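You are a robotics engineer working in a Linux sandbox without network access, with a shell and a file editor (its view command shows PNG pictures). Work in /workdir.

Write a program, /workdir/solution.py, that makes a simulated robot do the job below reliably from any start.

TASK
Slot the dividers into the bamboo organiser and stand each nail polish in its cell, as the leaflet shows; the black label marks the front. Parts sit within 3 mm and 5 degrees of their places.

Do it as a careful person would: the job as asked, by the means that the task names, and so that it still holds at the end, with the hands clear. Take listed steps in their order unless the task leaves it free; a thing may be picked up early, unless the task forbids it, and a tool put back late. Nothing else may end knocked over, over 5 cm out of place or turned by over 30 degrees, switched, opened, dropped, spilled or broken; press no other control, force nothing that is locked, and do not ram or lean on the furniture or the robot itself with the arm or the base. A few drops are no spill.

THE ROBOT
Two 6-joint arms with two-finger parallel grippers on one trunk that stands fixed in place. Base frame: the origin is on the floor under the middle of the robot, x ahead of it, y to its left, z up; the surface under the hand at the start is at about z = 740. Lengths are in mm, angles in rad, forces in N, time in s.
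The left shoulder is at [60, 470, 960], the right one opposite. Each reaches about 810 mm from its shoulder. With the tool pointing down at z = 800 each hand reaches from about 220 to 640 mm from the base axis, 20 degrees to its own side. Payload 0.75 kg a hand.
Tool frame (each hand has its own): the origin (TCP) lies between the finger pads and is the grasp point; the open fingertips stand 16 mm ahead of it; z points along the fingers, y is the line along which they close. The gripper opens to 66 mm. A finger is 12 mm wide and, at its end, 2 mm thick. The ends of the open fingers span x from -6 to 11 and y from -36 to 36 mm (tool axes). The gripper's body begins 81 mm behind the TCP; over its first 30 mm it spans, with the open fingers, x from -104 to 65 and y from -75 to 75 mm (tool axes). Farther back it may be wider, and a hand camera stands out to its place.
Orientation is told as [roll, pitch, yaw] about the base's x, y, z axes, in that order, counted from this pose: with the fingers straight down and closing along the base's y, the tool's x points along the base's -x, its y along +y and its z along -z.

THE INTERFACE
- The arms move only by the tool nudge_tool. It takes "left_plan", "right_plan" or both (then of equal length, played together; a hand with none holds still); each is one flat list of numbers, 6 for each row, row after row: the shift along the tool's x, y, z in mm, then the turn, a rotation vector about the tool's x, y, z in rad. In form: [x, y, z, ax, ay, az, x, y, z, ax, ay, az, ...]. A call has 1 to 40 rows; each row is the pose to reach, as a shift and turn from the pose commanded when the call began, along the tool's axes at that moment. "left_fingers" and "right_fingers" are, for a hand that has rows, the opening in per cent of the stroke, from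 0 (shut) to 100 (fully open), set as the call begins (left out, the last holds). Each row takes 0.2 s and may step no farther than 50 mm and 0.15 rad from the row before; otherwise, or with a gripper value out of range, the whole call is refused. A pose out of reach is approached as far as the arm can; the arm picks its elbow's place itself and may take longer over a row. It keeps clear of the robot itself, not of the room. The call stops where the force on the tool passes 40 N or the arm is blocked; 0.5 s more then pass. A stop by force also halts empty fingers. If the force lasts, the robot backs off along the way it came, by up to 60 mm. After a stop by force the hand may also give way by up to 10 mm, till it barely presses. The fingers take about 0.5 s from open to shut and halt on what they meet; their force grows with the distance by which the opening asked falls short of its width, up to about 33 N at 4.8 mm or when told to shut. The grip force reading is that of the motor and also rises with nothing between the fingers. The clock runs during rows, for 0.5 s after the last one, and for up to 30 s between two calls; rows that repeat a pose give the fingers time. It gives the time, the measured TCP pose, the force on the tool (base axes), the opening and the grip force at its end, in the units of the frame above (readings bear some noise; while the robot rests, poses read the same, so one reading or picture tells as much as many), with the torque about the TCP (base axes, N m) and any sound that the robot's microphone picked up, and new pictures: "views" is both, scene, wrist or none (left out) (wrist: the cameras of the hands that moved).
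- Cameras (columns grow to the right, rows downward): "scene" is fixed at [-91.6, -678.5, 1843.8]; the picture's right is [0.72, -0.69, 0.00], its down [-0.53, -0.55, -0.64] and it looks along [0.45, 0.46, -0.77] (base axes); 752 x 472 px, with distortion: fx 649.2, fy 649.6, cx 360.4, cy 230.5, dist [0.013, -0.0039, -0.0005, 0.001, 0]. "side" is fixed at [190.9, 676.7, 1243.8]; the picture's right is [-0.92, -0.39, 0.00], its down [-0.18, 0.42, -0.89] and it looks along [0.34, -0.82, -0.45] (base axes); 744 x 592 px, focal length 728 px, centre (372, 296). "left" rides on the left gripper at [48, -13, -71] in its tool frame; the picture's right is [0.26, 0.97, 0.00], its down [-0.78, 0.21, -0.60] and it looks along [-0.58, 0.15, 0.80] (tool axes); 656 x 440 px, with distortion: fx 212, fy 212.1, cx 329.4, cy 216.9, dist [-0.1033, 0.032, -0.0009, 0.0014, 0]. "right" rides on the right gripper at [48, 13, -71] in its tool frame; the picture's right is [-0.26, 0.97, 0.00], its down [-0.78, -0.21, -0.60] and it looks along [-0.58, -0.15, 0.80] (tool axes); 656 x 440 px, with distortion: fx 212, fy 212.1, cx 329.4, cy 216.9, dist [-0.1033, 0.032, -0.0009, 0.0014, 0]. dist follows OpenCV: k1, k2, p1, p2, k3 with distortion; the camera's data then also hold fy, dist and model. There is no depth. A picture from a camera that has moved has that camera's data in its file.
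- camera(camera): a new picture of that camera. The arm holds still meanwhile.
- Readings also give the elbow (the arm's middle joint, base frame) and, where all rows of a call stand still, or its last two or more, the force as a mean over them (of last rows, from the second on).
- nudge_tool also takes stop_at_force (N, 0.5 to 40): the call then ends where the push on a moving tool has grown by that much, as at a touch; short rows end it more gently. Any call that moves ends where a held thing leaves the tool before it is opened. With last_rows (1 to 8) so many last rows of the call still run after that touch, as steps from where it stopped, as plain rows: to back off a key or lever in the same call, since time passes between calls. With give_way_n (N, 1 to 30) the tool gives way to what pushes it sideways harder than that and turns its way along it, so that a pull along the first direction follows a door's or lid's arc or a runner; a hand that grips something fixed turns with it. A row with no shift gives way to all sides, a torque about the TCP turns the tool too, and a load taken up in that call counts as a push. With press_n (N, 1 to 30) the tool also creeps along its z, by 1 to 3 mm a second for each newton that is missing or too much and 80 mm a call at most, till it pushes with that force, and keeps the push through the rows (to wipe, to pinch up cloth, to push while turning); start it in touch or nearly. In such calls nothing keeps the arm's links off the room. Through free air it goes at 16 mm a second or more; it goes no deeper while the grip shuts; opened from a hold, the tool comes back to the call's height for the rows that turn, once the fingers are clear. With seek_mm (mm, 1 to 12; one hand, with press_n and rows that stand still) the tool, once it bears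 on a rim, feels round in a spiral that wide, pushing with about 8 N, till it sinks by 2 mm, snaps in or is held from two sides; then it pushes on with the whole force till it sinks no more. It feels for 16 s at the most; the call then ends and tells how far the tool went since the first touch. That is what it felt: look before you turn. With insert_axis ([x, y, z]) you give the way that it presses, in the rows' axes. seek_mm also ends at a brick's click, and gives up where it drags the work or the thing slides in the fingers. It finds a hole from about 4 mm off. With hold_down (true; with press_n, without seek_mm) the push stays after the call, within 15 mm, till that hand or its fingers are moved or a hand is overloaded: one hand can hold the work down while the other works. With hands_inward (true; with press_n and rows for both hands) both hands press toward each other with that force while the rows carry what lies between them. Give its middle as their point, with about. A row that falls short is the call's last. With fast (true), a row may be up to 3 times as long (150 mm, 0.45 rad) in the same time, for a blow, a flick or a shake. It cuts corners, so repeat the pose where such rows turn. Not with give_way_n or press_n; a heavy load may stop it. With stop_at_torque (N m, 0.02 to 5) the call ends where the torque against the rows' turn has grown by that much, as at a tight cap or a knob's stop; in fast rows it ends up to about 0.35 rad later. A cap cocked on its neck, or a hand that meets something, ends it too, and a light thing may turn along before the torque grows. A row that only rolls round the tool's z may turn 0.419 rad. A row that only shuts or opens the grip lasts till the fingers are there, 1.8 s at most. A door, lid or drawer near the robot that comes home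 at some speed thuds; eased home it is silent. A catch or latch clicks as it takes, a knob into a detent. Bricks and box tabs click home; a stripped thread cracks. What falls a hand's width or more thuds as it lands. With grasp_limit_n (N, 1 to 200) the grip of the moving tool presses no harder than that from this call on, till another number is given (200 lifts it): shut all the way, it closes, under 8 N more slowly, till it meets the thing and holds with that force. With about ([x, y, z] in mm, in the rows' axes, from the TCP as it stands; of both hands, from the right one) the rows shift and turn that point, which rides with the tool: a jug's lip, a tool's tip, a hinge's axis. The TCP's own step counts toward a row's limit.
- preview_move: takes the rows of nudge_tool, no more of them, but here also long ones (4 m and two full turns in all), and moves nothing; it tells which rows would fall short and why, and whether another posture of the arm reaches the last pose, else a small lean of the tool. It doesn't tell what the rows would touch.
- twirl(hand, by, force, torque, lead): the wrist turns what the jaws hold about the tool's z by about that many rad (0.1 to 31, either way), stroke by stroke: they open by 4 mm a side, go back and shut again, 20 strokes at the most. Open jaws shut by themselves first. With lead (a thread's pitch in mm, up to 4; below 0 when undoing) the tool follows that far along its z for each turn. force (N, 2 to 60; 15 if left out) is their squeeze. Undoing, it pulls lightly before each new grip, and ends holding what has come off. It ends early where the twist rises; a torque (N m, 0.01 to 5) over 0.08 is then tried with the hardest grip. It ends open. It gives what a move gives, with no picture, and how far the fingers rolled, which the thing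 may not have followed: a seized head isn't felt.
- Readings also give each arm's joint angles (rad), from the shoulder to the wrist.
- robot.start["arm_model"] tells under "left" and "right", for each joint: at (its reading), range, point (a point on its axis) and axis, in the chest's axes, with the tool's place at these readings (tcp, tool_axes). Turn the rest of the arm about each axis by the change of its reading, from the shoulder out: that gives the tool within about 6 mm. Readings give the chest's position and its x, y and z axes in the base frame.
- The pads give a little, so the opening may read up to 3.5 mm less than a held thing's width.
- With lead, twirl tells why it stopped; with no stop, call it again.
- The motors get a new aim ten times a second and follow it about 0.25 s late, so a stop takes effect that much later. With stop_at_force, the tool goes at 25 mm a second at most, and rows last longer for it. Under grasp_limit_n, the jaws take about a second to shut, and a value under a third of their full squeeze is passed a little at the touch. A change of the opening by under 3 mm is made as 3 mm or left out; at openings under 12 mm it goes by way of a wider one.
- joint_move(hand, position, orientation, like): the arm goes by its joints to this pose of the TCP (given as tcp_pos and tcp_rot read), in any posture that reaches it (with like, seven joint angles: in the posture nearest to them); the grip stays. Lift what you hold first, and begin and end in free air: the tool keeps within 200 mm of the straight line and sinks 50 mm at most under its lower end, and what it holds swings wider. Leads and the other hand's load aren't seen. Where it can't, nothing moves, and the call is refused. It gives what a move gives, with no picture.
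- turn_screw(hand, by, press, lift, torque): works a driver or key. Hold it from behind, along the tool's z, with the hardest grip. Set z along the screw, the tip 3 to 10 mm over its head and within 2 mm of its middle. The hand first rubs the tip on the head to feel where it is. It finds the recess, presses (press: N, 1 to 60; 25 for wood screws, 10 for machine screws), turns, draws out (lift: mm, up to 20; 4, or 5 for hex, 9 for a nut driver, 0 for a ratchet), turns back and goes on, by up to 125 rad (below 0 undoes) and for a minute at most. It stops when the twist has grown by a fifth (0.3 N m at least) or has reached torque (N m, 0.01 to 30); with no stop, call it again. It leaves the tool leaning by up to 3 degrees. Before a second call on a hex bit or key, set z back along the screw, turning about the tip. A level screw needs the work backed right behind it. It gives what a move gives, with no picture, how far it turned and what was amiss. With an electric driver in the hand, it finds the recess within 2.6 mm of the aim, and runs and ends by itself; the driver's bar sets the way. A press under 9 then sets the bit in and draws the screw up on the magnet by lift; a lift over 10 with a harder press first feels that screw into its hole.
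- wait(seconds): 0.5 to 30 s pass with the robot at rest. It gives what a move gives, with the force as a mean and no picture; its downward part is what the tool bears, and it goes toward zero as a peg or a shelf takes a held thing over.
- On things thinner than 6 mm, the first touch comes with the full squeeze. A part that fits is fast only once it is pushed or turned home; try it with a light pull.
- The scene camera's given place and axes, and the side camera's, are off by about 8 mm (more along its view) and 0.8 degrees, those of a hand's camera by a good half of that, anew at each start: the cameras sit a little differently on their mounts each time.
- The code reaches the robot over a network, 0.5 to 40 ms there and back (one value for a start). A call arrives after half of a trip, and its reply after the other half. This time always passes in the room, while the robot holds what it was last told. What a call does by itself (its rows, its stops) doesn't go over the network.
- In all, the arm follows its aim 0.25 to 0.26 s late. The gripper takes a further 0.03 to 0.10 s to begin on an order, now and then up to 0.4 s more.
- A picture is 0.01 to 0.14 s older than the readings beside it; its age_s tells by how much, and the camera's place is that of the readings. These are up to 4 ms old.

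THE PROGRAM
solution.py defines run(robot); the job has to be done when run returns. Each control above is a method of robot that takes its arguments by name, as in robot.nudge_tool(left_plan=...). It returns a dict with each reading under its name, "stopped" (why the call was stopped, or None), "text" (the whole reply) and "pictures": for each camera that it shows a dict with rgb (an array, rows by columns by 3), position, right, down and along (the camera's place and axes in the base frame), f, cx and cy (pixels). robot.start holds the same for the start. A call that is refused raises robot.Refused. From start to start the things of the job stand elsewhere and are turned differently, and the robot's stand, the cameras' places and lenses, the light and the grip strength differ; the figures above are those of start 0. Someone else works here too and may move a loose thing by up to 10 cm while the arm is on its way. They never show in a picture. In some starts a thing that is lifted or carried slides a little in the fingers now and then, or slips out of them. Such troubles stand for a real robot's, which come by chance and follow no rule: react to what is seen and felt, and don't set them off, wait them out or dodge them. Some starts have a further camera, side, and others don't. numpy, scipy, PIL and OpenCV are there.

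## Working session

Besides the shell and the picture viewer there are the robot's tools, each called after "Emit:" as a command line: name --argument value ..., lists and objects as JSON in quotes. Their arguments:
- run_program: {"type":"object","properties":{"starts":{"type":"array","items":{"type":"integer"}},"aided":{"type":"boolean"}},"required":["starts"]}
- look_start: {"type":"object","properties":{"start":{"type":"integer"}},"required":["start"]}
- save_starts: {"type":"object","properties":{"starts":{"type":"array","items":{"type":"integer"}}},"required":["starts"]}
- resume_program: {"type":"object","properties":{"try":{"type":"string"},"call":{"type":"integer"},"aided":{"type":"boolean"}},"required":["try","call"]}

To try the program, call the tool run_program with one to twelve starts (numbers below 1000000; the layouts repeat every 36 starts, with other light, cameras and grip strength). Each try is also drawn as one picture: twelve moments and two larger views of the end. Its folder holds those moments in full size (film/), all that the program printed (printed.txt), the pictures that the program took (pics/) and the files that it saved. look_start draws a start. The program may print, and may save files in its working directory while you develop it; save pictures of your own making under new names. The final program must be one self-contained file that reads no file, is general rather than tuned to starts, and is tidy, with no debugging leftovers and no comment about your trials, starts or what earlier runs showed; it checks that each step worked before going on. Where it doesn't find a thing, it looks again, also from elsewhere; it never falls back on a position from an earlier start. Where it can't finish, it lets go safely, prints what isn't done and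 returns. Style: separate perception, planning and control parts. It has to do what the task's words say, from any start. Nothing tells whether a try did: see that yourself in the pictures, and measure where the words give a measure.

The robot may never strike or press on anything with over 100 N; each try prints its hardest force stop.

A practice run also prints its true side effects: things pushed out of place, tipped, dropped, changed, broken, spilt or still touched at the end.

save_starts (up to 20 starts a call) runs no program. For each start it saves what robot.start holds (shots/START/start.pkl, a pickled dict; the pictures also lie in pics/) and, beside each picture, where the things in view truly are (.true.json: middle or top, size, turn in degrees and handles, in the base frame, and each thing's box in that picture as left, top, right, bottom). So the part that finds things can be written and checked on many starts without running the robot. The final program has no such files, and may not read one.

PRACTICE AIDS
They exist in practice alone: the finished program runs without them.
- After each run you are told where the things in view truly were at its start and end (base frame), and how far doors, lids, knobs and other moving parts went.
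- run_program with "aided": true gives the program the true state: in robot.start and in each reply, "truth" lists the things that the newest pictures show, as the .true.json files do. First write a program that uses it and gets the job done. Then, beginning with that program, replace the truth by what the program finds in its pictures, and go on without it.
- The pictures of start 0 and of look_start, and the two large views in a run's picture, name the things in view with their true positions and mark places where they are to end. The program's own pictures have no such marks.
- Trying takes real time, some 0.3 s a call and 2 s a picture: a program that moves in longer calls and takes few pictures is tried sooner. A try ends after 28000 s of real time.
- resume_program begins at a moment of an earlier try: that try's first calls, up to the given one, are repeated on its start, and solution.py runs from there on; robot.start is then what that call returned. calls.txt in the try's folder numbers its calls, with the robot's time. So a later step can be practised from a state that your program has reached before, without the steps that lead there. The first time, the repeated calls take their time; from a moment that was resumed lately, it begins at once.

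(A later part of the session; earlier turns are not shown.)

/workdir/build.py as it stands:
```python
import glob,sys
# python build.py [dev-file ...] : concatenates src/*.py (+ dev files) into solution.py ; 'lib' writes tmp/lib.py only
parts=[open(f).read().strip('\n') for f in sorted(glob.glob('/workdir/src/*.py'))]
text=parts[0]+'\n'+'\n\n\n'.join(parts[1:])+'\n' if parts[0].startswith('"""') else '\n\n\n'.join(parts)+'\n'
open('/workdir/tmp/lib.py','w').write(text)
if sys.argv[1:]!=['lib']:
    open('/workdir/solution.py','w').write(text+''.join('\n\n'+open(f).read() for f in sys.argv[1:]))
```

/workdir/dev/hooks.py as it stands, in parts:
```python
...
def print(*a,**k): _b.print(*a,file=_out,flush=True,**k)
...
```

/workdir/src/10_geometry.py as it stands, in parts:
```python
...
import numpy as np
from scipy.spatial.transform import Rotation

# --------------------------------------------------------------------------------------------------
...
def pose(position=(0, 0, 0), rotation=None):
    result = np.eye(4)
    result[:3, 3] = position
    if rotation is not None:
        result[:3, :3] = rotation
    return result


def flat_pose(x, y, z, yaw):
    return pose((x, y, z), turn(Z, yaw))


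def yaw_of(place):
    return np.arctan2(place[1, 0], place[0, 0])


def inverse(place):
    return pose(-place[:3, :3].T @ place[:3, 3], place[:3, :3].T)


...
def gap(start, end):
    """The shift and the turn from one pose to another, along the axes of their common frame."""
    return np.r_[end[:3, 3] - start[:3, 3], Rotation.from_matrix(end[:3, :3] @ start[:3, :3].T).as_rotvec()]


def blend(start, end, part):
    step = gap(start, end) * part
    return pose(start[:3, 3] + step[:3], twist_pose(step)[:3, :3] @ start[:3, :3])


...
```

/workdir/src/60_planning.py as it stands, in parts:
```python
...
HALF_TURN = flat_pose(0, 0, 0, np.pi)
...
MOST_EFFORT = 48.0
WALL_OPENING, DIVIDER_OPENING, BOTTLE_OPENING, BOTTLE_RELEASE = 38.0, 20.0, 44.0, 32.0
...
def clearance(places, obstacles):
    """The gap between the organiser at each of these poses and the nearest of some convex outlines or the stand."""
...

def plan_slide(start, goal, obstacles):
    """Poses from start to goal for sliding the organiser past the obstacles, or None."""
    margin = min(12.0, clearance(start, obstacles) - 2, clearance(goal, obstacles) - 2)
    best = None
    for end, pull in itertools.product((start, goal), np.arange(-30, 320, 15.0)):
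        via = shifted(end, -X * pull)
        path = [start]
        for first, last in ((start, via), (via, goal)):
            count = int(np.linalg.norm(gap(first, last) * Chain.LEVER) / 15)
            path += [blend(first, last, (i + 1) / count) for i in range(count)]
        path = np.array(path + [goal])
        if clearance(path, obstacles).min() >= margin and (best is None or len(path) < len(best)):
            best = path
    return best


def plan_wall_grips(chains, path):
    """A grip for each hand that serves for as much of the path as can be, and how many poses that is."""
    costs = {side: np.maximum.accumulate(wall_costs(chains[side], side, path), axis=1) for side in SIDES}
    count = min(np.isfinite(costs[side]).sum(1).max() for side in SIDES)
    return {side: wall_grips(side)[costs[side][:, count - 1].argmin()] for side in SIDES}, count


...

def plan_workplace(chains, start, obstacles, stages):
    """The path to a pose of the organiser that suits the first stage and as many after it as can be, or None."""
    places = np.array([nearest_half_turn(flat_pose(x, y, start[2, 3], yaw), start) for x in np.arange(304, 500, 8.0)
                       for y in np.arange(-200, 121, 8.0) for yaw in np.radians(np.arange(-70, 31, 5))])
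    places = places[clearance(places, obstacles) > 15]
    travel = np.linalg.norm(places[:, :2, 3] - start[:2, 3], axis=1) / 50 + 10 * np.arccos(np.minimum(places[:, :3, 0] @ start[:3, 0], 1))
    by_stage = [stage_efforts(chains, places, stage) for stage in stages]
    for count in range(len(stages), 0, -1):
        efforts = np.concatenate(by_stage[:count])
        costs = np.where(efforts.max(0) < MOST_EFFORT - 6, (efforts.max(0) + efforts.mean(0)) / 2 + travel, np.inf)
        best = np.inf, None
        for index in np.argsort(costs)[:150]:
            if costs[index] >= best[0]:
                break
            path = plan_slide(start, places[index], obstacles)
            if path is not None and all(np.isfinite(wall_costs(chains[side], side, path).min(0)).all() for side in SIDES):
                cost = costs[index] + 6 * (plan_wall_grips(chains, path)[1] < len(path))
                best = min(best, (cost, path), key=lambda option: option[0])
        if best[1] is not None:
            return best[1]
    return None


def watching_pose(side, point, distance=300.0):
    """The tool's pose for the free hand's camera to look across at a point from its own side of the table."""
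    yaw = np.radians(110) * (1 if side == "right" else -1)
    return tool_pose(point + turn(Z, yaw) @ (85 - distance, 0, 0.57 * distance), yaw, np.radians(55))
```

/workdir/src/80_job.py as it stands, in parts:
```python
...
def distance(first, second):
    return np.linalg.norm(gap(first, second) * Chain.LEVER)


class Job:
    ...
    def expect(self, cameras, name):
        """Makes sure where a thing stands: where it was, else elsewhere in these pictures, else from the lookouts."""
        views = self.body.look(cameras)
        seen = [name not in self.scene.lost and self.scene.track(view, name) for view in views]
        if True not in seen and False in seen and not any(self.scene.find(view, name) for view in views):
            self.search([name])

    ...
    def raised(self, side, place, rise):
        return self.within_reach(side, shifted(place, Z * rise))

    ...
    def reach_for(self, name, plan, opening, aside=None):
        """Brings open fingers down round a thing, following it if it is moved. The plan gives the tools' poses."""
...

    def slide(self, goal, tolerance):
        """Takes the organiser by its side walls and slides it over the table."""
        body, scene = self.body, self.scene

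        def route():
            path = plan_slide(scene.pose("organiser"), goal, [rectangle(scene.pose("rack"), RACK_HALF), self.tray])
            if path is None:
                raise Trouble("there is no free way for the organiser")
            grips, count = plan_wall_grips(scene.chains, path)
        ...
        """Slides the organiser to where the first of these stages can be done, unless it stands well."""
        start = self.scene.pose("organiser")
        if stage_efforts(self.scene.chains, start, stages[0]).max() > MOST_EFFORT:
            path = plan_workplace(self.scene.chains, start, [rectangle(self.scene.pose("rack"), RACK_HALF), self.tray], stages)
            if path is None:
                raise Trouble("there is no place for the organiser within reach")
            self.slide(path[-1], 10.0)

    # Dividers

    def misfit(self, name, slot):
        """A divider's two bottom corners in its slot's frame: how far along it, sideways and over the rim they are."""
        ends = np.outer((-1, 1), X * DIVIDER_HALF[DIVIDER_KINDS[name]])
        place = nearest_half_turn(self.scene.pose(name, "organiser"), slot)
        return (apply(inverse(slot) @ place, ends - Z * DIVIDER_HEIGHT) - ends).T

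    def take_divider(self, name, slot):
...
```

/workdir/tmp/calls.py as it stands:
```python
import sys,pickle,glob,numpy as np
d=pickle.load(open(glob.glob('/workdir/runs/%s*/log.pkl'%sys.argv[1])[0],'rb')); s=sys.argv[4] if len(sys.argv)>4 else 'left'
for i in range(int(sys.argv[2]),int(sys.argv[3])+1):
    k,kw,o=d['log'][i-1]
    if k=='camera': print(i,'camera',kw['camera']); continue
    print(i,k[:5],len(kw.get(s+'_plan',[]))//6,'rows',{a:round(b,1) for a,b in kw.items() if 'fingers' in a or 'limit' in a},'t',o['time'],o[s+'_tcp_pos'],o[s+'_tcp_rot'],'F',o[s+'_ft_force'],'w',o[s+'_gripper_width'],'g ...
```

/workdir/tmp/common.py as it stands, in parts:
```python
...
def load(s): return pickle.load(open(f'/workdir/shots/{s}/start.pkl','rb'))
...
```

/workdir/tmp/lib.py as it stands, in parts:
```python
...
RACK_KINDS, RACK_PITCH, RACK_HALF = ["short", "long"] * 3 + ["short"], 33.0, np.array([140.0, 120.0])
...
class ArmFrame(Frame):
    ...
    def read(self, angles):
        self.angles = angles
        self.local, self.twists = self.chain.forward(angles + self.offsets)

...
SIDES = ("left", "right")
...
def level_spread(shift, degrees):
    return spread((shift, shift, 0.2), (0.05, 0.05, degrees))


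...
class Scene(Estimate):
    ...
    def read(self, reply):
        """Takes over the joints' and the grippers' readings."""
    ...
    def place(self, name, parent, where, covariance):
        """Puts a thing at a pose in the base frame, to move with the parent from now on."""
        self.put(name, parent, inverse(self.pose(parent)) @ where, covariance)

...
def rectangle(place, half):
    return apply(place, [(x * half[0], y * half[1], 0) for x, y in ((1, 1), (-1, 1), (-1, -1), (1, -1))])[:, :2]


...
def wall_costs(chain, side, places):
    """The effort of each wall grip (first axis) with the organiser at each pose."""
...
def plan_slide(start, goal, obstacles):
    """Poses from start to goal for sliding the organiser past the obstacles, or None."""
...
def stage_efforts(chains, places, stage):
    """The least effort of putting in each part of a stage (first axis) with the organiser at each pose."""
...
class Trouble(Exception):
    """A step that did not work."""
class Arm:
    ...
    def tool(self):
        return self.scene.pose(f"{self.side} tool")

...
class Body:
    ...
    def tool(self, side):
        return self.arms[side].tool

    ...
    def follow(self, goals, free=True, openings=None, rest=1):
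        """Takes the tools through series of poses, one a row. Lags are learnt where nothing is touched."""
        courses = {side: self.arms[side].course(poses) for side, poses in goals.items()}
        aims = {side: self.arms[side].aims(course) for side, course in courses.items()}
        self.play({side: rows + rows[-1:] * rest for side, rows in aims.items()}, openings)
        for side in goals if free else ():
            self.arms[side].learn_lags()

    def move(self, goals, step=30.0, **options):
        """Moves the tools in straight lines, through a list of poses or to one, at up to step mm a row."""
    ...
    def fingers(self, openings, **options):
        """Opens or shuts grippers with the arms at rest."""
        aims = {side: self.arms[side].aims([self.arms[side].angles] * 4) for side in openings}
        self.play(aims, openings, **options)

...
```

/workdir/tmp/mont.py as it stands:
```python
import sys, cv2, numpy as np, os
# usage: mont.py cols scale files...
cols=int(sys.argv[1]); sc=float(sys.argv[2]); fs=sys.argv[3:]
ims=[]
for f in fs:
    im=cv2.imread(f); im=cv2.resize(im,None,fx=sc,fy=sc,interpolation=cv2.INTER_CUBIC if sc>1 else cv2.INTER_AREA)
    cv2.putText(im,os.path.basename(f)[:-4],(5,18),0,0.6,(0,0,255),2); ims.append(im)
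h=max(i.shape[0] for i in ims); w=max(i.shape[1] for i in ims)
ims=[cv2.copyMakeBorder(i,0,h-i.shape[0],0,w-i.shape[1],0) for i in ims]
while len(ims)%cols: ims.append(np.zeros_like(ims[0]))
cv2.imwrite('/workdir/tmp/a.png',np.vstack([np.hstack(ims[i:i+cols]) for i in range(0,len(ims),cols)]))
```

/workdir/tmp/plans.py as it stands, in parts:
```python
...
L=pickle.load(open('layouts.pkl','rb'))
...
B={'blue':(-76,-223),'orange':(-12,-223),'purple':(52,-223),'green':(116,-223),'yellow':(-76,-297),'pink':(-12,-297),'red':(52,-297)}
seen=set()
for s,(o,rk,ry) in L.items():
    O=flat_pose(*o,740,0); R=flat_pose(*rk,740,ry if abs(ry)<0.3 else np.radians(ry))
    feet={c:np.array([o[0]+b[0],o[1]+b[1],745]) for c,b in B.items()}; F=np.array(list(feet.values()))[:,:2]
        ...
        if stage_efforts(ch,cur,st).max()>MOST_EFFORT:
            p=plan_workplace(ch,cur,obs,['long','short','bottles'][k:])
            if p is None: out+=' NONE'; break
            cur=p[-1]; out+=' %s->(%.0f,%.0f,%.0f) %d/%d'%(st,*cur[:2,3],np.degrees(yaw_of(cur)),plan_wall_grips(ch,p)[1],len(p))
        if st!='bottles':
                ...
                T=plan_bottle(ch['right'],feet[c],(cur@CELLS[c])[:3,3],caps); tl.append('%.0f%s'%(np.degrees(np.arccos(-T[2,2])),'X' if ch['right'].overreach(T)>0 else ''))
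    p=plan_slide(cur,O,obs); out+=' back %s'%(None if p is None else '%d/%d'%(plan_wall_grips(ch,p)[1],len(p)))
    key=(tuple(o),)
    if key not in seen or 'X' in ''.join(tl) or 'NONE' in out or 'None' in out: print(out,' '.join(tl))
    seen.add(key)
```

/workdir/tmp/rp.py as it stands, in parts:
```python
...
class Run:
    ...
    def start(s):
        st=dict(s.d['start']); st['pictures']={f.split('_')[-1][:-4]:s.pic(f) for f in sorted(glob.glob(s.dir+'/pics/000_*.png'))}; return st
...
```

```bash
cd /workdir && python - <<'E'
p='src/60_planning.py'; s=open(p).read()
s=s.replace('''    places = places[clearance(places, obstacles) > 15]
    travel = np.linalg.norm(places[:, :2, 3] - start[:2, 3], axis=1) / 50 + 10 * np.arccos(np.minimum(places[:, :3, 0] @ start[:3, 0], 1))
''','''    places = places[clearance(places, obstacles) > 7]
    travel = (np.linalg.norm(places[:, :2, 3] - start[:2, 3], axis=1) / 50 + np.maximum(15 - clearance(places, obstacles), 0)
              + 10 * np.arccos(np.minimum(places[:, :3, 0] @ start[:3, 0], 1)))
''')
open(p,'w').write(s)
E
python build.py lib; cd tmp; sed -i 's/if key not in seen or/if key not in seen or o[1]<-80 or/' plans.py; time python plans.py | sed 's/np.float64//g'
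```

```text
 0 [540.0, -140.0] long->(304,-8,5) 16/26 back 21/26 20 10 10 20 10 10 10 | 25 20 20 20 20 20 20
 1 [(590.0), (-90.0)] long->(304,-8,-5) 22/22 back 22/22 15 10 10 15 10 10 10 | 25 20 20 30 20 20 20
 2 [590.0, 60.0] long->(304,-8,0) 22/22 back 22/22 10 10 10 10 10 10 15 | 25 20 20 42 20 20 30
 3 [(540.0), (-40.0)] long->(304,-8,0) 17/17 back 17/17 10 10 10 10 10 10 15 | 25 20 20 20 20 20 20
 5 [540.0, -90.0] long->(328,-32,-15) 17/17 back 17/17 15 10 10 10 10 10 20 | 20 20 20 20 20 20 20
 9 [540.0, -140.0] long->(304,-80,-5) 18/18 short->(352,-80,-35) 10/10 back 17/17 20 10 10 10 10 15 25 | 20 20 20 20 20 20 20
11 [540.0, 10.0] long->(304,-8,0) 17/17 back 17/17 10 10 10 10 10 10 15 | 25 20 20 25 20 20 20
13 [590.0, -40.0] long->(304,-8,0) 21/21 back 21/21 15 10 10 15 10 10 15 | 25 20 20 34 20 20 20
15 [(590.0), (10.0)] long->(304,-8,0) 21/21 back 21/21 10 10 10 10 10 10 15 | 25 20 20 38 20 20 20
17 [540.0, -90.0] long->(336,-48,-20) 16/16 back 16/16 30 10 10 10 10 10 25 | 20 20 20 20 20 20 20
26 [540.0, -140.0] long->(304,-64,5) 16/23 NONE back 18/23 20 10 10
30 [540.0, 60.0] long->(304,-8,-5) 22/22 back 22/22 10 10 10 10 10 10 10 | 25 20 20 30 20 20 20
31 [540.0, -140.0] long->(304,-8,5) 16/26 back 21/26 15 10 10 15 10 10 10 | 25 20 20 20 20 20 20
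real	0m42.956s
user	0m43.031s
sys	0m0.242s
```

```bash
cd /workdir/tmp; cat > t4.py <<'E'
exec(open('plans.py').read().split('seen=set()')[0])
for s in (26,):
    o,rk,ry=L[s]; print(s,o,rk,ry)
    O=flat_pose(*o,740,0); R=flat_pose(*rk,740,ry if abs(ry)<0.3 else np.radians(ry))
    feet={c:np.array([o[0]+b[0],o[1]+b[1],745]) for c,b in B.items()}; F=np.array(list(feet.values()))[:,:2]
    tray=rectangle(pose((*(F.max(0)+F.min(0))/2,0)),np.ptp(F,axis=0)/2+41); obs=[rectangle(R,RACK_HALF),tray]; print(obs)
    cur=flat_pose(304,-64,740,np.radians(5))
    for yaw in range(-80,31,10):
        places = np.array([flat_pose(x, y, 740, np.radians(yaw)) for x in np.arange(296, 500, 4.0) for y in np.arange(-200, 121, 4.0)])
        P=places[clearance(places,obs)>7]
        E=stage_efforts(ch,P,'short'); e=E.max(0); k=np.argmin(e); p=plan_slide(cur,P[k],obs)
        print(yaw,P[k][:2,3],E[:,k],stage_efforts(ch,P[k],'long').max(),stage_efforts(ch,P[k],'bottles').max(),None if p is None else (len(p),[wall_costs(ch[sd],sd,p).min(0).max() for sd in SIDES]))
E
python t4.py | sed 's/np.float64//g'
```

```text
26 [540.0, -140.0] [550.14 157.  ] 0.04038207556449991
[array([[685.18, 282.55],
       [405.41, 271.25],
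       [415.1 ,  31.45],
       [694.87,  42.75]]), array([[ 697., -322.],
       [ 423., -322.],
       [ 423., -478.],
       [ 697., -478.]])]
-80 [ 328. -116.] [25. 20. 15. 10.] inf 10.0 None
-70 [ 340. -128.] [25.   20.03 20.   25.54] inf 10.0 None
-60 [ 368. -140.] [30.   30.   30.   33.92] inf 10.0 None
-50 [ 372. -144.] [25.   30.   35.01 48.44] inf 10.0 None
-40 [ 364. -116.] [14.57 20.   29.63 45.61] inf 10.0 None
-30 [ 356. -104.] [10.   15.   29.89 59.86] inf 10.0 None
-20 [ 328. -200.] [46.33   inf   inf   inf] inf 10.0 None
-10 [ 308. -200.] [58.38   inf   inf   inf] inf 10.0 None
0 [ 296. -200.] [inf inf inf inf] inf 10.0 (11, [(10.000000000000012), (10.000000000000012)])
10 [ 308. -196.] [inf inf inf inf] inf 10.0 (10, [(17.066682554248146), (10.000000000000012)])
20 [ 328. -200.] [inf inf inf inf] inf 10.0 (11, [(28.619675888759083), (10.000000000000012)])
30 [ 340. -200.] [inf inf inf inf] inf 10.0 (13, [(inf), (10.000000000000012)])
```

```bash
cd /workdir && python - <<'E'
p='src/10_geometry.py'; s=open(p).read()
s=s.replace("from scipy.spatial.transform import Rotation\n","from scipy.sparse import coo_matrix\nfrom scipy.sparse.csgraph import dijkstra\nfrom scipy.spatial import cKDTree\nfrom scipy.spatial.transform import Rotation\n")
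open(p,'w').write(s)
p='src/60_planning.py'; s=open(p).read()
a=s.index('def plan_slide'); b=s.index('def plan_wall_grips')
s=s[:a]+s[b:]
a=s.index('def plan_workplace'); b=s.index('def watching_pose')
s=s[:a]+'''class SlideMap:
    """The poses to which both hands can slide the organiser past the obstacles, and the best ways there."""

    GRID = np.arange(296, 700, 8.0), np.arange(-256, 200, 8.0), np.radians(np.arange(-70, 41, 5))
    SCALE = np.array([1, 1, 130])

    def __init__(self, chains, start, obstacles):
        self.chains, self.height = chains, start[2, 3]
        self.facing = np.eye(4) if start[0, 0] > 0 else HALF_TURN
        cells = np.vstack([self._cell(start), list(itertools.product(*self.GRID))])
        places = np.tile(pose(Z * self.height), (len(cells), 1, 1))
        places[:, :2, 3], places[:, :3, :3] = cells[:, :2], Rotation.from_rotvec(np.outer(cells[:, 2], Z)).as_matrix()
        room = clearance(places, obstacles)
        free = room > min(4, room[0] - 4)
        for side in SIDES:
            free[free] = np.isfinite(wall_costs(chains[side], side, places[free])).any(0)
        free[0] = True
        self.cells, self.places, self.room = cells[free], places[free] @ self.facing, room[free]
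        first, second = cKDTree(self.cells * self.SCALE).query_pairs(18.5, output_type="ndarray").T
        length = np.linalg.norm((self.cells[first] - self.cells[second]) * self.SCALE, axis=1) + 0.01
        tightness = np.maximum(18 - np.minimum(self.room[first], self.room[second]), 0)
        graph = coo_matrix((length * (1 + (tightness / 8) ** 2), (first, second)), (len(self.cells),) * 2)
        self.travel, self.previous = dijkstra(graph, directed=False, indices=0, return_predecessors=True)

    def _cell(self, place):
        return np.r_[place[:2, 3], yaw_of(place @ self.facing)]

    def path(self, goal):
        """Poses from the start to the goal, or as near to it as the organiser gets."""
        misses = np.linalg.norm((self.cells - self._cell(goal)) * self.SCALE, axis=1)
        index = np.where(np.isfinite(self.travel), misses, np.inf).argmin()
        cells = [self._cell(goal)] if misses[index] < 12 else []
        while index >= 0:
            cells.insert(0, self.cells[index])
            index = self.previous[index]
        cells = np.array(cells)
        for _ in range(3):
            cells[1:-1] = (cells[:-2] + cells[1:-1] + cells[2:]) / 3
        return np.array([flat_pose(x, y, self.height, yaw) @ self.facing for x, y, yaw in cells])

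    def workplace(self, stages):
        """The pose that suits the first stage and as many after it as can be, or None."""
        usable = np.isfinite(self.travel) & (self.room > 7)
        places = self.places[usable]
        travel = (self.travel[usable] / 50 + np.maximum(15 - self.room[usable], 0)
                  + 5 * np.abs(self.cells[usable, 2] - self.cells[0, 2]))
        by_stage = [stage_efforts(self.chains, places, stage) for stage in stages]
        for count in range(len(stages), 0, -1):
            efforts = np.concatenate(by_stage[:count])
            costs = np.where(efforts.max(0) < MOST_EFFORT - 8, (efforts.max(0) + efforts.mean(0)) / 2 + travel, np.inf)
            if np.isfinite(costs).any():
                return places[costs.argmin()]
        return None


'''+s[b:]
open(p,'w').write(s)
E
python build.py lib; cd tmp; python - <<'E'
s=open('plans.py').read()
s=s.replace("p=plan_workplace(ch,cur,obs,['long','short','bottles'][k:])","M=SlideMap(ch,cur,obs); p=M.workplace(['long','short','bottles'][k:]); p=None if p is None else M.path(p)")
s=s.replace("' %s->(%.0f,%.0f,%.0f) %d/%d'%(st,*cur[:2,3],np.degrees(yaw_of(cur)),plan_wall_grips(ch,p)[1],len(p))","' %s->(%.0f,%.0f,%.0f) %d/%d c%.0f'%(st,*cur[:2,3],np.degrees(yaw_of(cur)),plan_wall_grips(ch,p)[1],len(p),clearance(p,obs).min())")
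s=s.replace("p=plan_slide(cur,O,obs);","p=SlideMap(ch,cur,obs).path(O); out+=' miss %.0f'%np.linalg.norm(gap(p[-1],O));")
s=s.replace("for s,(o,rk,ry) in L.items():","for s,(o,rk,ry) in L.items():\n    if len(sys.argv)>1 and str(s) not in sys.argv[1:]: continue")
open('plans.py','w').write(s)
E
time python plans.py 0 1 2 3 5 9 17 26 30 31| sed 's/np.float64//g'
```

```text
 0 [540.0, -140.0] long->(296,-8,0) 16/23 c12 miss 0 back 19/23 20 10 10 20 10 10 10 | 25 20 20 20 20 20 20
 1 [(590.0), (-90.0)] long->(328,-32,-15) 20/20 c19 miss 0 back 20/20 15 10 10 15 10 10 20 | 20 20 20 30 20 20 20
 2 [590.0, 60.0] long->(304,-8,0) 22/22 c13 miss 0 back 22/22 10 10 10 10 10 10 15 | 25 20 20 42 20 20 30
 3 [(540.0), (-40.0)] long->(328,-32,-15) 17/17 c19 miss 0 back 17/17 15 10 10 10 10 10 20 | 20 20 20 20 20 20 20
 5 [540.0, -90.0] long->(328,-32,-15) 17/17 c19 miss 0 back 17/17 15 10 10 10 10 10 20 | 20 20 20 20 20 20 20
 9 [540.0, -140.0] long->(296,-88,0) 16/18 c18 short->(352,-80,-35) 10/10 c16 miss 0 back 17/17 20 10 10 10 10 15 25 | 20 20 20 20 20 20 20
17 [540.0, -90.0] long->(336,-48,-20) 17/17 c16 miss 0 back 17/17 30 10 10 10 10 10 25 | 20 20 20 20 20 20 20
26 [540.0, -140.0] long->(304,-64,5) 16/24 c1 short->(368,-144,-65) 18/22 c4 miss 0 back 22/22 20 10 10 34 30 30 30 | 20 20 20 20 20 20 20
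30 [540.0, 60.0] long->(296,-8,0) 20/20 c10 miss 0 back 20/20 10 10 10 10 10 10 10 | 25 20 20 30 20 20 20
31 [540.0, -140.0] long->(296,-8,0) 16/26 c5 miss 0 back 20/25 15 10 10 15 10 10 10 | 25 20 20 20 20 20 20
real	0m16.319s
user	0m16.246s
sys	0m0.384s
```

```bash
cd /workdir && python - <<'E'
p='src/60_planning.py'; s=open(p).read()
s=s.replace("self.travel[usable] / 50","self.travel[usable] / 25")
open(p,'w').write(s)
p='src/80_job.py'; s=open(p).read()
a=s.index('    def slide(self'); b=s.index('    # Dividers')
s=s[:a]+'''    def slide_map(self):
        return SlideMap(self.scene.chains, self.scene.pose("organiser"), [rectangle(self.scene.pose("rack"), RACK_HALF), self.tray])

    def slide(self, goal, tolerance):
        """Takes the organiser by its side walls and slides it over the table."""
        body, scene = self.body, self.scene

        def route():
            path = self.slide_map().path(goal)
            grips, count = plan_wall_grips(scene.chains, path)
            if count < 2:
                raise Trouble("there is no free way for the organiser")
            return path[:count], {side: scene.pose("organiser") @ grip for side, grip in grips.items()}

        for _ in range(4):
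            if distance(scene.pose("organiser"), goal) < tolerance:
                return
            self.reach_for("organiser", lambda: route()[1], WALL_OPENING)
            path = route()[0]
            body.fingers({side: 0 for side in SIDES})
            if not all(7 < scene.opening[side] < 15 for side in SIDES):
                raise Trouble("the organiser's walls are not in the fingers")
            grips = {side: scene.pose(f"{side} tool", "organiser") for side in SIDES}
            places = [blend(a, b, part) for a, b in zip([scene.pose("organiser"), *path[1:]], path[1:]) for part in (0.5, 1)]
            try:
                body.follow({side: [place @ grips[side] for place in places] for side in SIDES}, free=False, rest=2)
            finally:
                moved = blend(*[body.tool(side) @ inverse(grips[side]) for side in SIDES], 0.5)
                scene.place("organiser", "table", flat_pose(*moved[:2, 3], path[0][2, 3], yaw_of(moved)), level_spread(5, 2))
            body.fingers({side: WALL_OPENING for side in SIDES})
            body.move({side: self.raised(side, body.tool(side), 70) for side in SIDES})
            self.expect(SIDES, "organiser")
        raise Trouble("the organiser does not slide to where it is wanted")

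    def prepare(self, stages):
        """Slides the organiser to where the first of these stages can be done, unless it stands well."""
        if stage_efforts(self.scene.chains, self.scene.pose("organiser"), stages[0]).max() > MOST_EFFORT:
            goal = self.slide_map().workplace(stages)
            if goal is None:
                raise Trouble("there is no place for the organiser within reach")
            self.slide(goal, 10.0)

'''+s[b:]
open(p,'w').write(s)
E
echo '{}' > dev/opts.json; python build.py dev/hooks.py; cd tmp; python plans.py 0 9 26 31| sed 's/np.float64//g'
```

```text
 0 [540.0, -140.0] long->(296,-8,0) 16/23 c12 miss 0 back 19/23 20 10 10 20 10 10 10 | 25 20 20 20 20 20 20
 9 [540.0, -140.0] long->(296,-88,0) 16/18 c18 short->(352,-80,-35) 10/10 c16 miss 0 back 17/17 20 10 10 10 10 15 25 | 20 20 20 20 20 20 20
26 [540.0, -140.0] long->(312,-80,10) 15/22 c7 short->(368,-144,-65) 16/20 c5 miss 0 back 22/22 20 10 10 34 30 30 30 | 20 20 20 20 20 20 20
31 [540.0, -140.0] long->(296,-8,0) 16/26 c5 miss 0 back 20/25 15 10 10 15 10 10 10 | 25 20 20 20 20 20 20
```

Emit:
run_program --starts '[1]' --aided true

```text
start 1: the program ran to its end; ended at 134 s after 66 calls; force stops 0; side effects: none; picture: runs/017_start1/film.png
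truly, at the start (base frame, mm): long divider middle [606.0, 297.0, 765.0], turned -3.0 degrees; long divider middle [603.0, 231.0, 765.0], turned -3.0 degrees; long divider middle [600.0, 165.0, 765.0], turned -3.0 degrees; short divider middle [608.0, 330.0, 765.0], turned -3.0 degrees; short divider middle [605.0, 264.0, 765.0], turned -3.0 degrees; short divider middle [601.0, 198.0, 765.0], turned -3.0 degrees; short divider middle [598.0, 133.0, 765.0], turned -3.0 degrees; nail polish bottle middle [642.0, -387.0, 784.0], turned -90.0 degrees; nail polish bottle middle [578.0, -313.0, 784.0], turned -90.0 degrees; nail polish bottle middle [514.0, -387.0, 784.0], turned -90.0 degrees; nail polish bottle middle [706.0, -313.0, 784.0], turned -90.0 degrees; nail polish bottle middle [514.0, -313.0, 784.0], turned -90.0 degrees; nail polish bottle middle [578.0, -387.0, 784.0], turned -90.0 degrees; nail polish bottle middle [642.0, -313.0, 784.0], turned -90.0 degrees
truly, at the end (base frame, mm): long divider middle [606.0, 297.0, 765.0], turned -3.0 degrees; long divider middle [603.0, 231.0, 765.0], turned -3.0 degrees; long divider middle [359.0, -51.0, 769.0], turned -106.0 degrees; short divider middle [608.0, 330.0, 765.0], turned -3.0 degrees; short divider middle [605.0, 264.0, 765.0], turned -3.0 degrees; short divider middle [601.0, 198.0, 765.0], turned -3.0 degrees; short divider middle [598.0, 132.0, 765.0], turned -3.0 degrees; nail polish bottle middle [642.0, -387.0, 784.0], turned -90.0 degrees; nail polish bottle middle [578.0, -313.0, 784.0], turned -90.0 degrees; nail polish bottle middle [514.0, -387.0, 784.0], turned -90.0 degrees; nail polish bottle middle [706.0, -313.0, 784.0], turned -90.0 degrees; nail polish bottle middle [514.0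, -313.0, 784.0], turned -90.0 degrees; nail polish bottle middle [578.0, -387.0, 784.0], turned -90.0 degrees; nail polish bottle middle [642.0, -313.0, 784.0], turned -90.0 degrees; bamboo organiser middle [329.0, -33.0, 763.0], turned -105.0 degrees; white tray middle [610.0, -350.0, 745.0], turned -90.0 degrees
[11] TROUBLE not found: the purple bottle
[40] TROUBLE a long divider is not over its slot
[41] TROUBLE a long divider slipped out of the fingers
[46] TROUBLE a long divider is lost
[50] TROUBLE a long divider is lost
[54] TROUBLE a long divider is lost
[58] TROUBLE a long divider is lost
[62] TROUBLE a long divider is lost
[66] TROUBLE a long divider is lost
Not done: a long divider is lost
calls 66 looks 30 real 123 cpu 16
```

```bash
cd /workdir; head -42 runs/017_start1/dbg.txt | cut -c1-200; python tmp/calls.py 017 34 42 | cut -c1-260; ls runs/017_start1/*.jpg | tr '\n' ' ' | sed 's/runs.017_start1.//g'
```

```text
[0] t=0 recover
[2] t=2 survey
[2] t=2 search ['organiser', 'rack', 'red', 'orange', 'yellow', 'green', 'blue', 'pink', 'purple']
   [4] left : orgr 0.97/477 s1.0 orgr 0.97/478 s1.5 orgr 0.97/476 s1.7 orgr 0.97/478 s1.9 orgr 0.47/435 s4.2 orgr 0.41/474 s3.7 rack 0.88/695 s0.6 rack 0.88/695 s1 
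   [5] right: orgr 0.97/495 s1.1 rack 0.91/647 s0.7 redd 0.36/33 s1.7 redd 0.95/22 s0.1 redd 0.41/33 s1.1 orae 0.97/36 s0.9 orae 0.39/38 s0.2 orae 0.10/22 s0.7 yel 
   [7] left : orgr 0.94/323 s0.5 rack 0.91/862 s0.7 redd 1.00/9 s0.3 orae 0.96/24 s0.5 yelw 0.96/24 s0.1 gren 0.00/0 s-1.0 blue 1.00/33 s0.5 pink 0.00/0 s-1.0 pure 
   [8] right: orgr 0.99/472 s1.2 rack 0.90/429 s1.9 redd 0.82/39 s0.7 orae 0.90/40 s0.6 yelw 0.81/63 s1.0 gren 0.92/13 s0.4 blue 0.75/55 s0.5 pink 0.35/30 s0.4 pur 
   [10] left : orgr 0.98/402 s0.5 rack 0.88/567 s0.3 redd 0.00/0 s-1.0 orae 0.00/0 s-1.0 yelw 0.00/0 s-1.0 gren 0.94/47 s0.4 blue 0.00/0 s-1.0 pink 0.00/19 s0.9 pur 
   [11] right: orgr 0.99/451 s0.7 rack 0.91/466 s0.7 redd 1.00/23 s0.1 orae 0.96/28 s0.1 yelw 0.90/30 s0.2 gren 0.94/17 s0.1 blue 1.00/33 s0.2 pink 0.35/23 s0.1 pur 
[11] TROUBLE not found: the purple bottle
[11] t=18 recover
[11] t=18 survey
[11] t=18 search ['organiser', 'rack', 'red', 'orange', 'yellow', 'green', 'blue', 'pink', 'purple']
   [13] left : orgr 0.98/442 s1.0 orgr 0.98/442 s1.5 orgr 0.98/442 s1.7 orgr 0.98/443 s1.7 orgr 0.99/442 s4.4 orgr 0.98/443 s4.0 rack 0.90/718 s1.3 rack 0.90/718 s1 
   [14] right: orgr 0.97/496 s1.0 rack 0.91/640 s1.0 redd 0.96/25 s1.1 redd 0.38/24 s1.7 redd 0.42/21 s0.4 orae 0.91/35 s1.0 orae 0.34/29 s1.0 orae 0.13/21 s1.1 yel 
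[14] t=21 slide
   [16] left : orgr 0.94/354 s2.0 
   [17] right: orgr 0.99/270 s1.5 
   [19] left : orgr 0.74/384 s1.7 
   [20] right: orgr 0.91/216 s1.6 
   [27] left : orgr 0.95/405 s1.1 
   [28] right: orgr 0.84/256 s0.7 
[28] t=51 take_divider divider 2
   [30] left : rack 0.91/1304 s2.2 
   [32] left : rack 0.94/1127 s1.3 
[36] t=69 put_divider divider 2
   [39] right: orgr 0.78/304 s0.6 
   [40] left : orgr 0.82/420 s1.2 
   [39] right: div2 0.70/145 s5.8 | div2 true-est [ 0.1 -0.5 -1.2] tilt 6
   [40] left : div2 0.97/148 s1.9 | div2 true-est [ 0.3 -1.1 -0.6] tilt 6
      put_divider along 5.3 side [ 0.7 -1.2] up [-3.9 21.2] F [3.4, -5.2, 4.7]
[40] TROUBLE a long divider is not over its slot
[40] t=77 recover
[41] TROUBLE a long divider slipped out of the fingers
[41] t=79 recover
[42] t=80 find_divider divider 2
   [44] left : div2 0.05/172 s1.0 
   [46] left : div2 0.32/238 s2.1 
[46] TROUBLE a long divider is lost
[46] t=89 recover
[46] t=89 find_divider divider 2
   [48] left : div2 0.03/180 s0.3 
34 nudge 4 rows {} t 65.0 [602.2, 161.5, 782.1] [0.017, -0.288, -0.054] F [6.8, -4.1, 3.5] w 19.8 g 0.1  []
35 nudge 4 rows {'left_fingers': 0.0} t 66.5 [602.3, 161.8, 781.9] [0.023, -0.292, -0.054] F [-5.5, 5.2, 5.0] w 4.2 g 28.3  []
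36 nudge 9 rows {} t 68.9 [599.4, 162.7, 833.1] [0.038, -0.272, -0.054] F [-2.4, 2.3, -8.2] w 3.8 g 27.7  []
37 nudge 28 rows {} t 75.1 [376.5, -50.4, 857.0] [0.018, -0.311, -1.833] F [-15.6, 21.8, -1.2] w 3.8 g 27.6  []
38 nudge 5 rows {} t 76.6 [377.0, -51.1, 847.5] [0.024, -0.318, -1.841] F [3.4, -5.2, 4.7] w 3.8 g 27.9  []
39 camera right
40 camera left
41 nudge 4 rows {} t 78.8 [379.0, -51.1, 865.2] [0.03, -0.316, -1.838] F [-8.5, 12.5, -2.7] w 0.0 g 21.6 stopped in row 4 (left hand): the held thing left the tool; the comman []
42 joint 0 rows {} t 79.5 [380.1, -51.0, 865.4] [0.035, -0.312, -1.839] F [1.5, 0.1, -0.4] w 0.0 g 21.7  []
d004.jpg d005.jpg d007.jpg d008.jpg d010.jpg d011.jpg d013.jpg d014.jpg d016.jpg d017.jpg d019.jpg d020.jpg d027.jpg d028.jpg d030.jpg d032.jpg d039.jpg d040.jpg d044.jpg d046.jpg d048.jpg d050.jpg d052.jpg d054.jpg d056.jpg d058.jpg d060.jpg d062.jpg d064.jpg d066.jpg 
```

View /workdir/runs/017_start1/film.png

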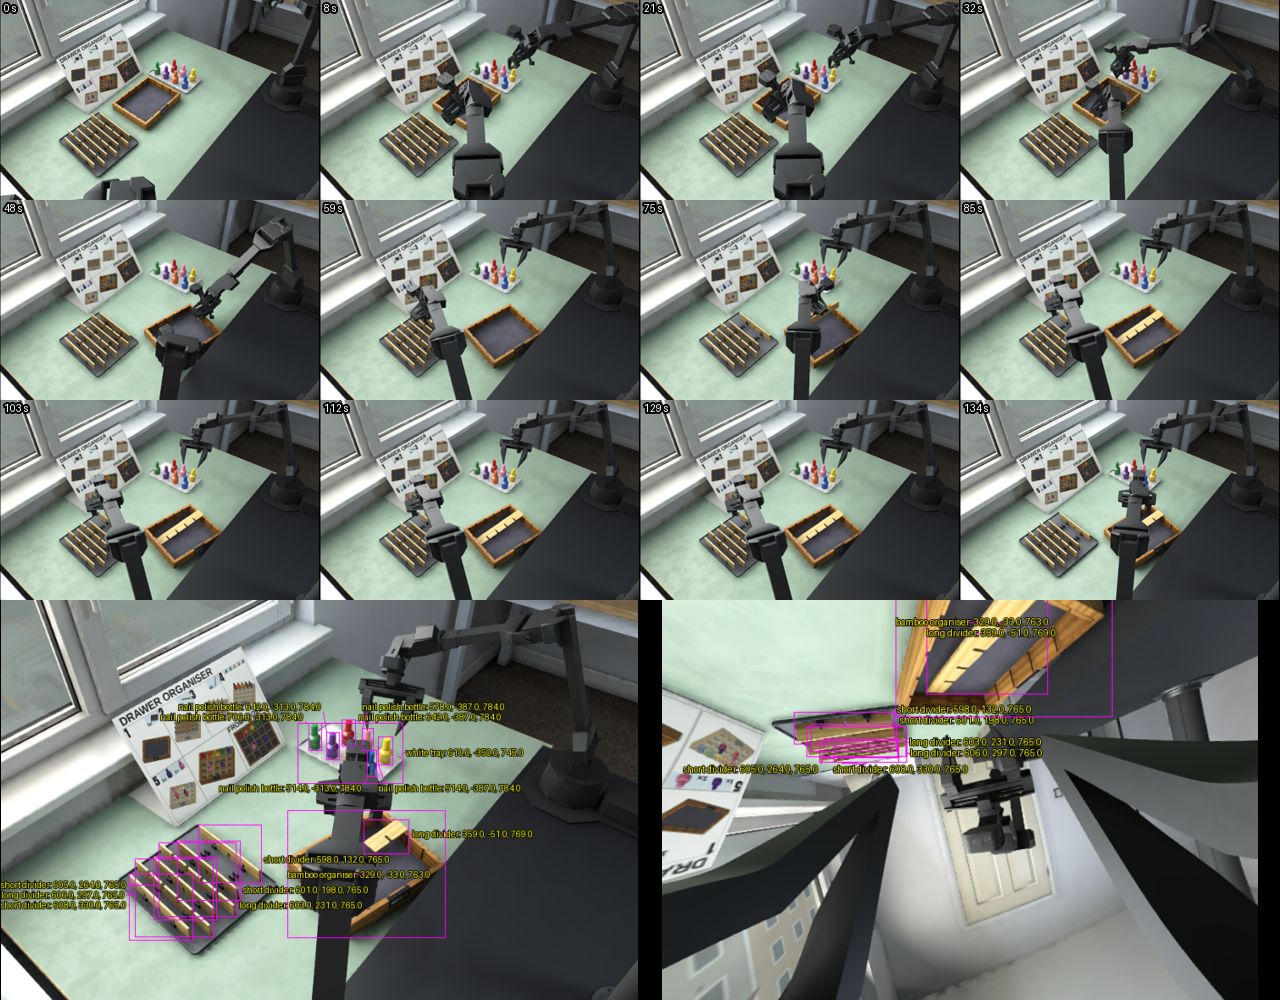

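```bash
cd /workdir; python tmp/mont.py 2 0.75 runs/017_start1/d039.jpg runs/017_start1/d040.jpg runs/017_start1/d046.jpg runs/017_start1/d005.jpg; python - <<'E'
import pickle
d=pickle.load(open('/workdir/runs/017_start1/log.pkl','rb'))
for i in (35,36,37,38,39,40,41,42):
    k,kw,o=d['log'][i-1]
    T=o.get('truth') or []
    print(i,k,[ (t['centre'],t['yaw'],t['tilt']) for t in T if 'long' in t['name'] and t['centre'][1]<200], o.get('left_tcp_pos'), (o.get('stopped') or ''))
print(d['log'][45][2]['truth'][0])
E
```

```text
35 nudge_tool [([600.0, 165.0, 765.0], -3.0, 0)] [602.3, 161.8, 781.9] 
36 nudge_tool [([596.0, 165.0, 797.0], -3.0, 1)] [599.4, 162.7, 833.1] 
37 nudge_tool [([377.0, -49.0, 824.0], -105.0, 5)] [376.5, -50.4, 857.0] 
38 nudge_tool [([378.0, -50.0, 814.0], -106.0, 6)] [377.0, -51.1, 847.5] 
39 camera [([378.0, -50.0, 814.0], -106.0, 6)] None 
40 camera [([378.0, -50.0, 814.0], -106.0, 6)] None 
41 nudge_tool [([359.0, -51.0, 769.0], -106.0, 90)] [379.0, -51.1, 865.2] stopped in row 4 (left hand): the held thing left the tool; the commanded pose is now the measured one
42 joint_move [([359.0, -51.0, 769.0], -106.0, 90)] [380.1, -51.0, 865.4] 
{'name': 'long divider', 'centre': [606.0, 297.0, 765.0], 'size': [257.0, 5.0, 40.0], 'yaw': -3.0, 'tilt': 0, 'foot_top_z': [745.0, 785.0]}
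```

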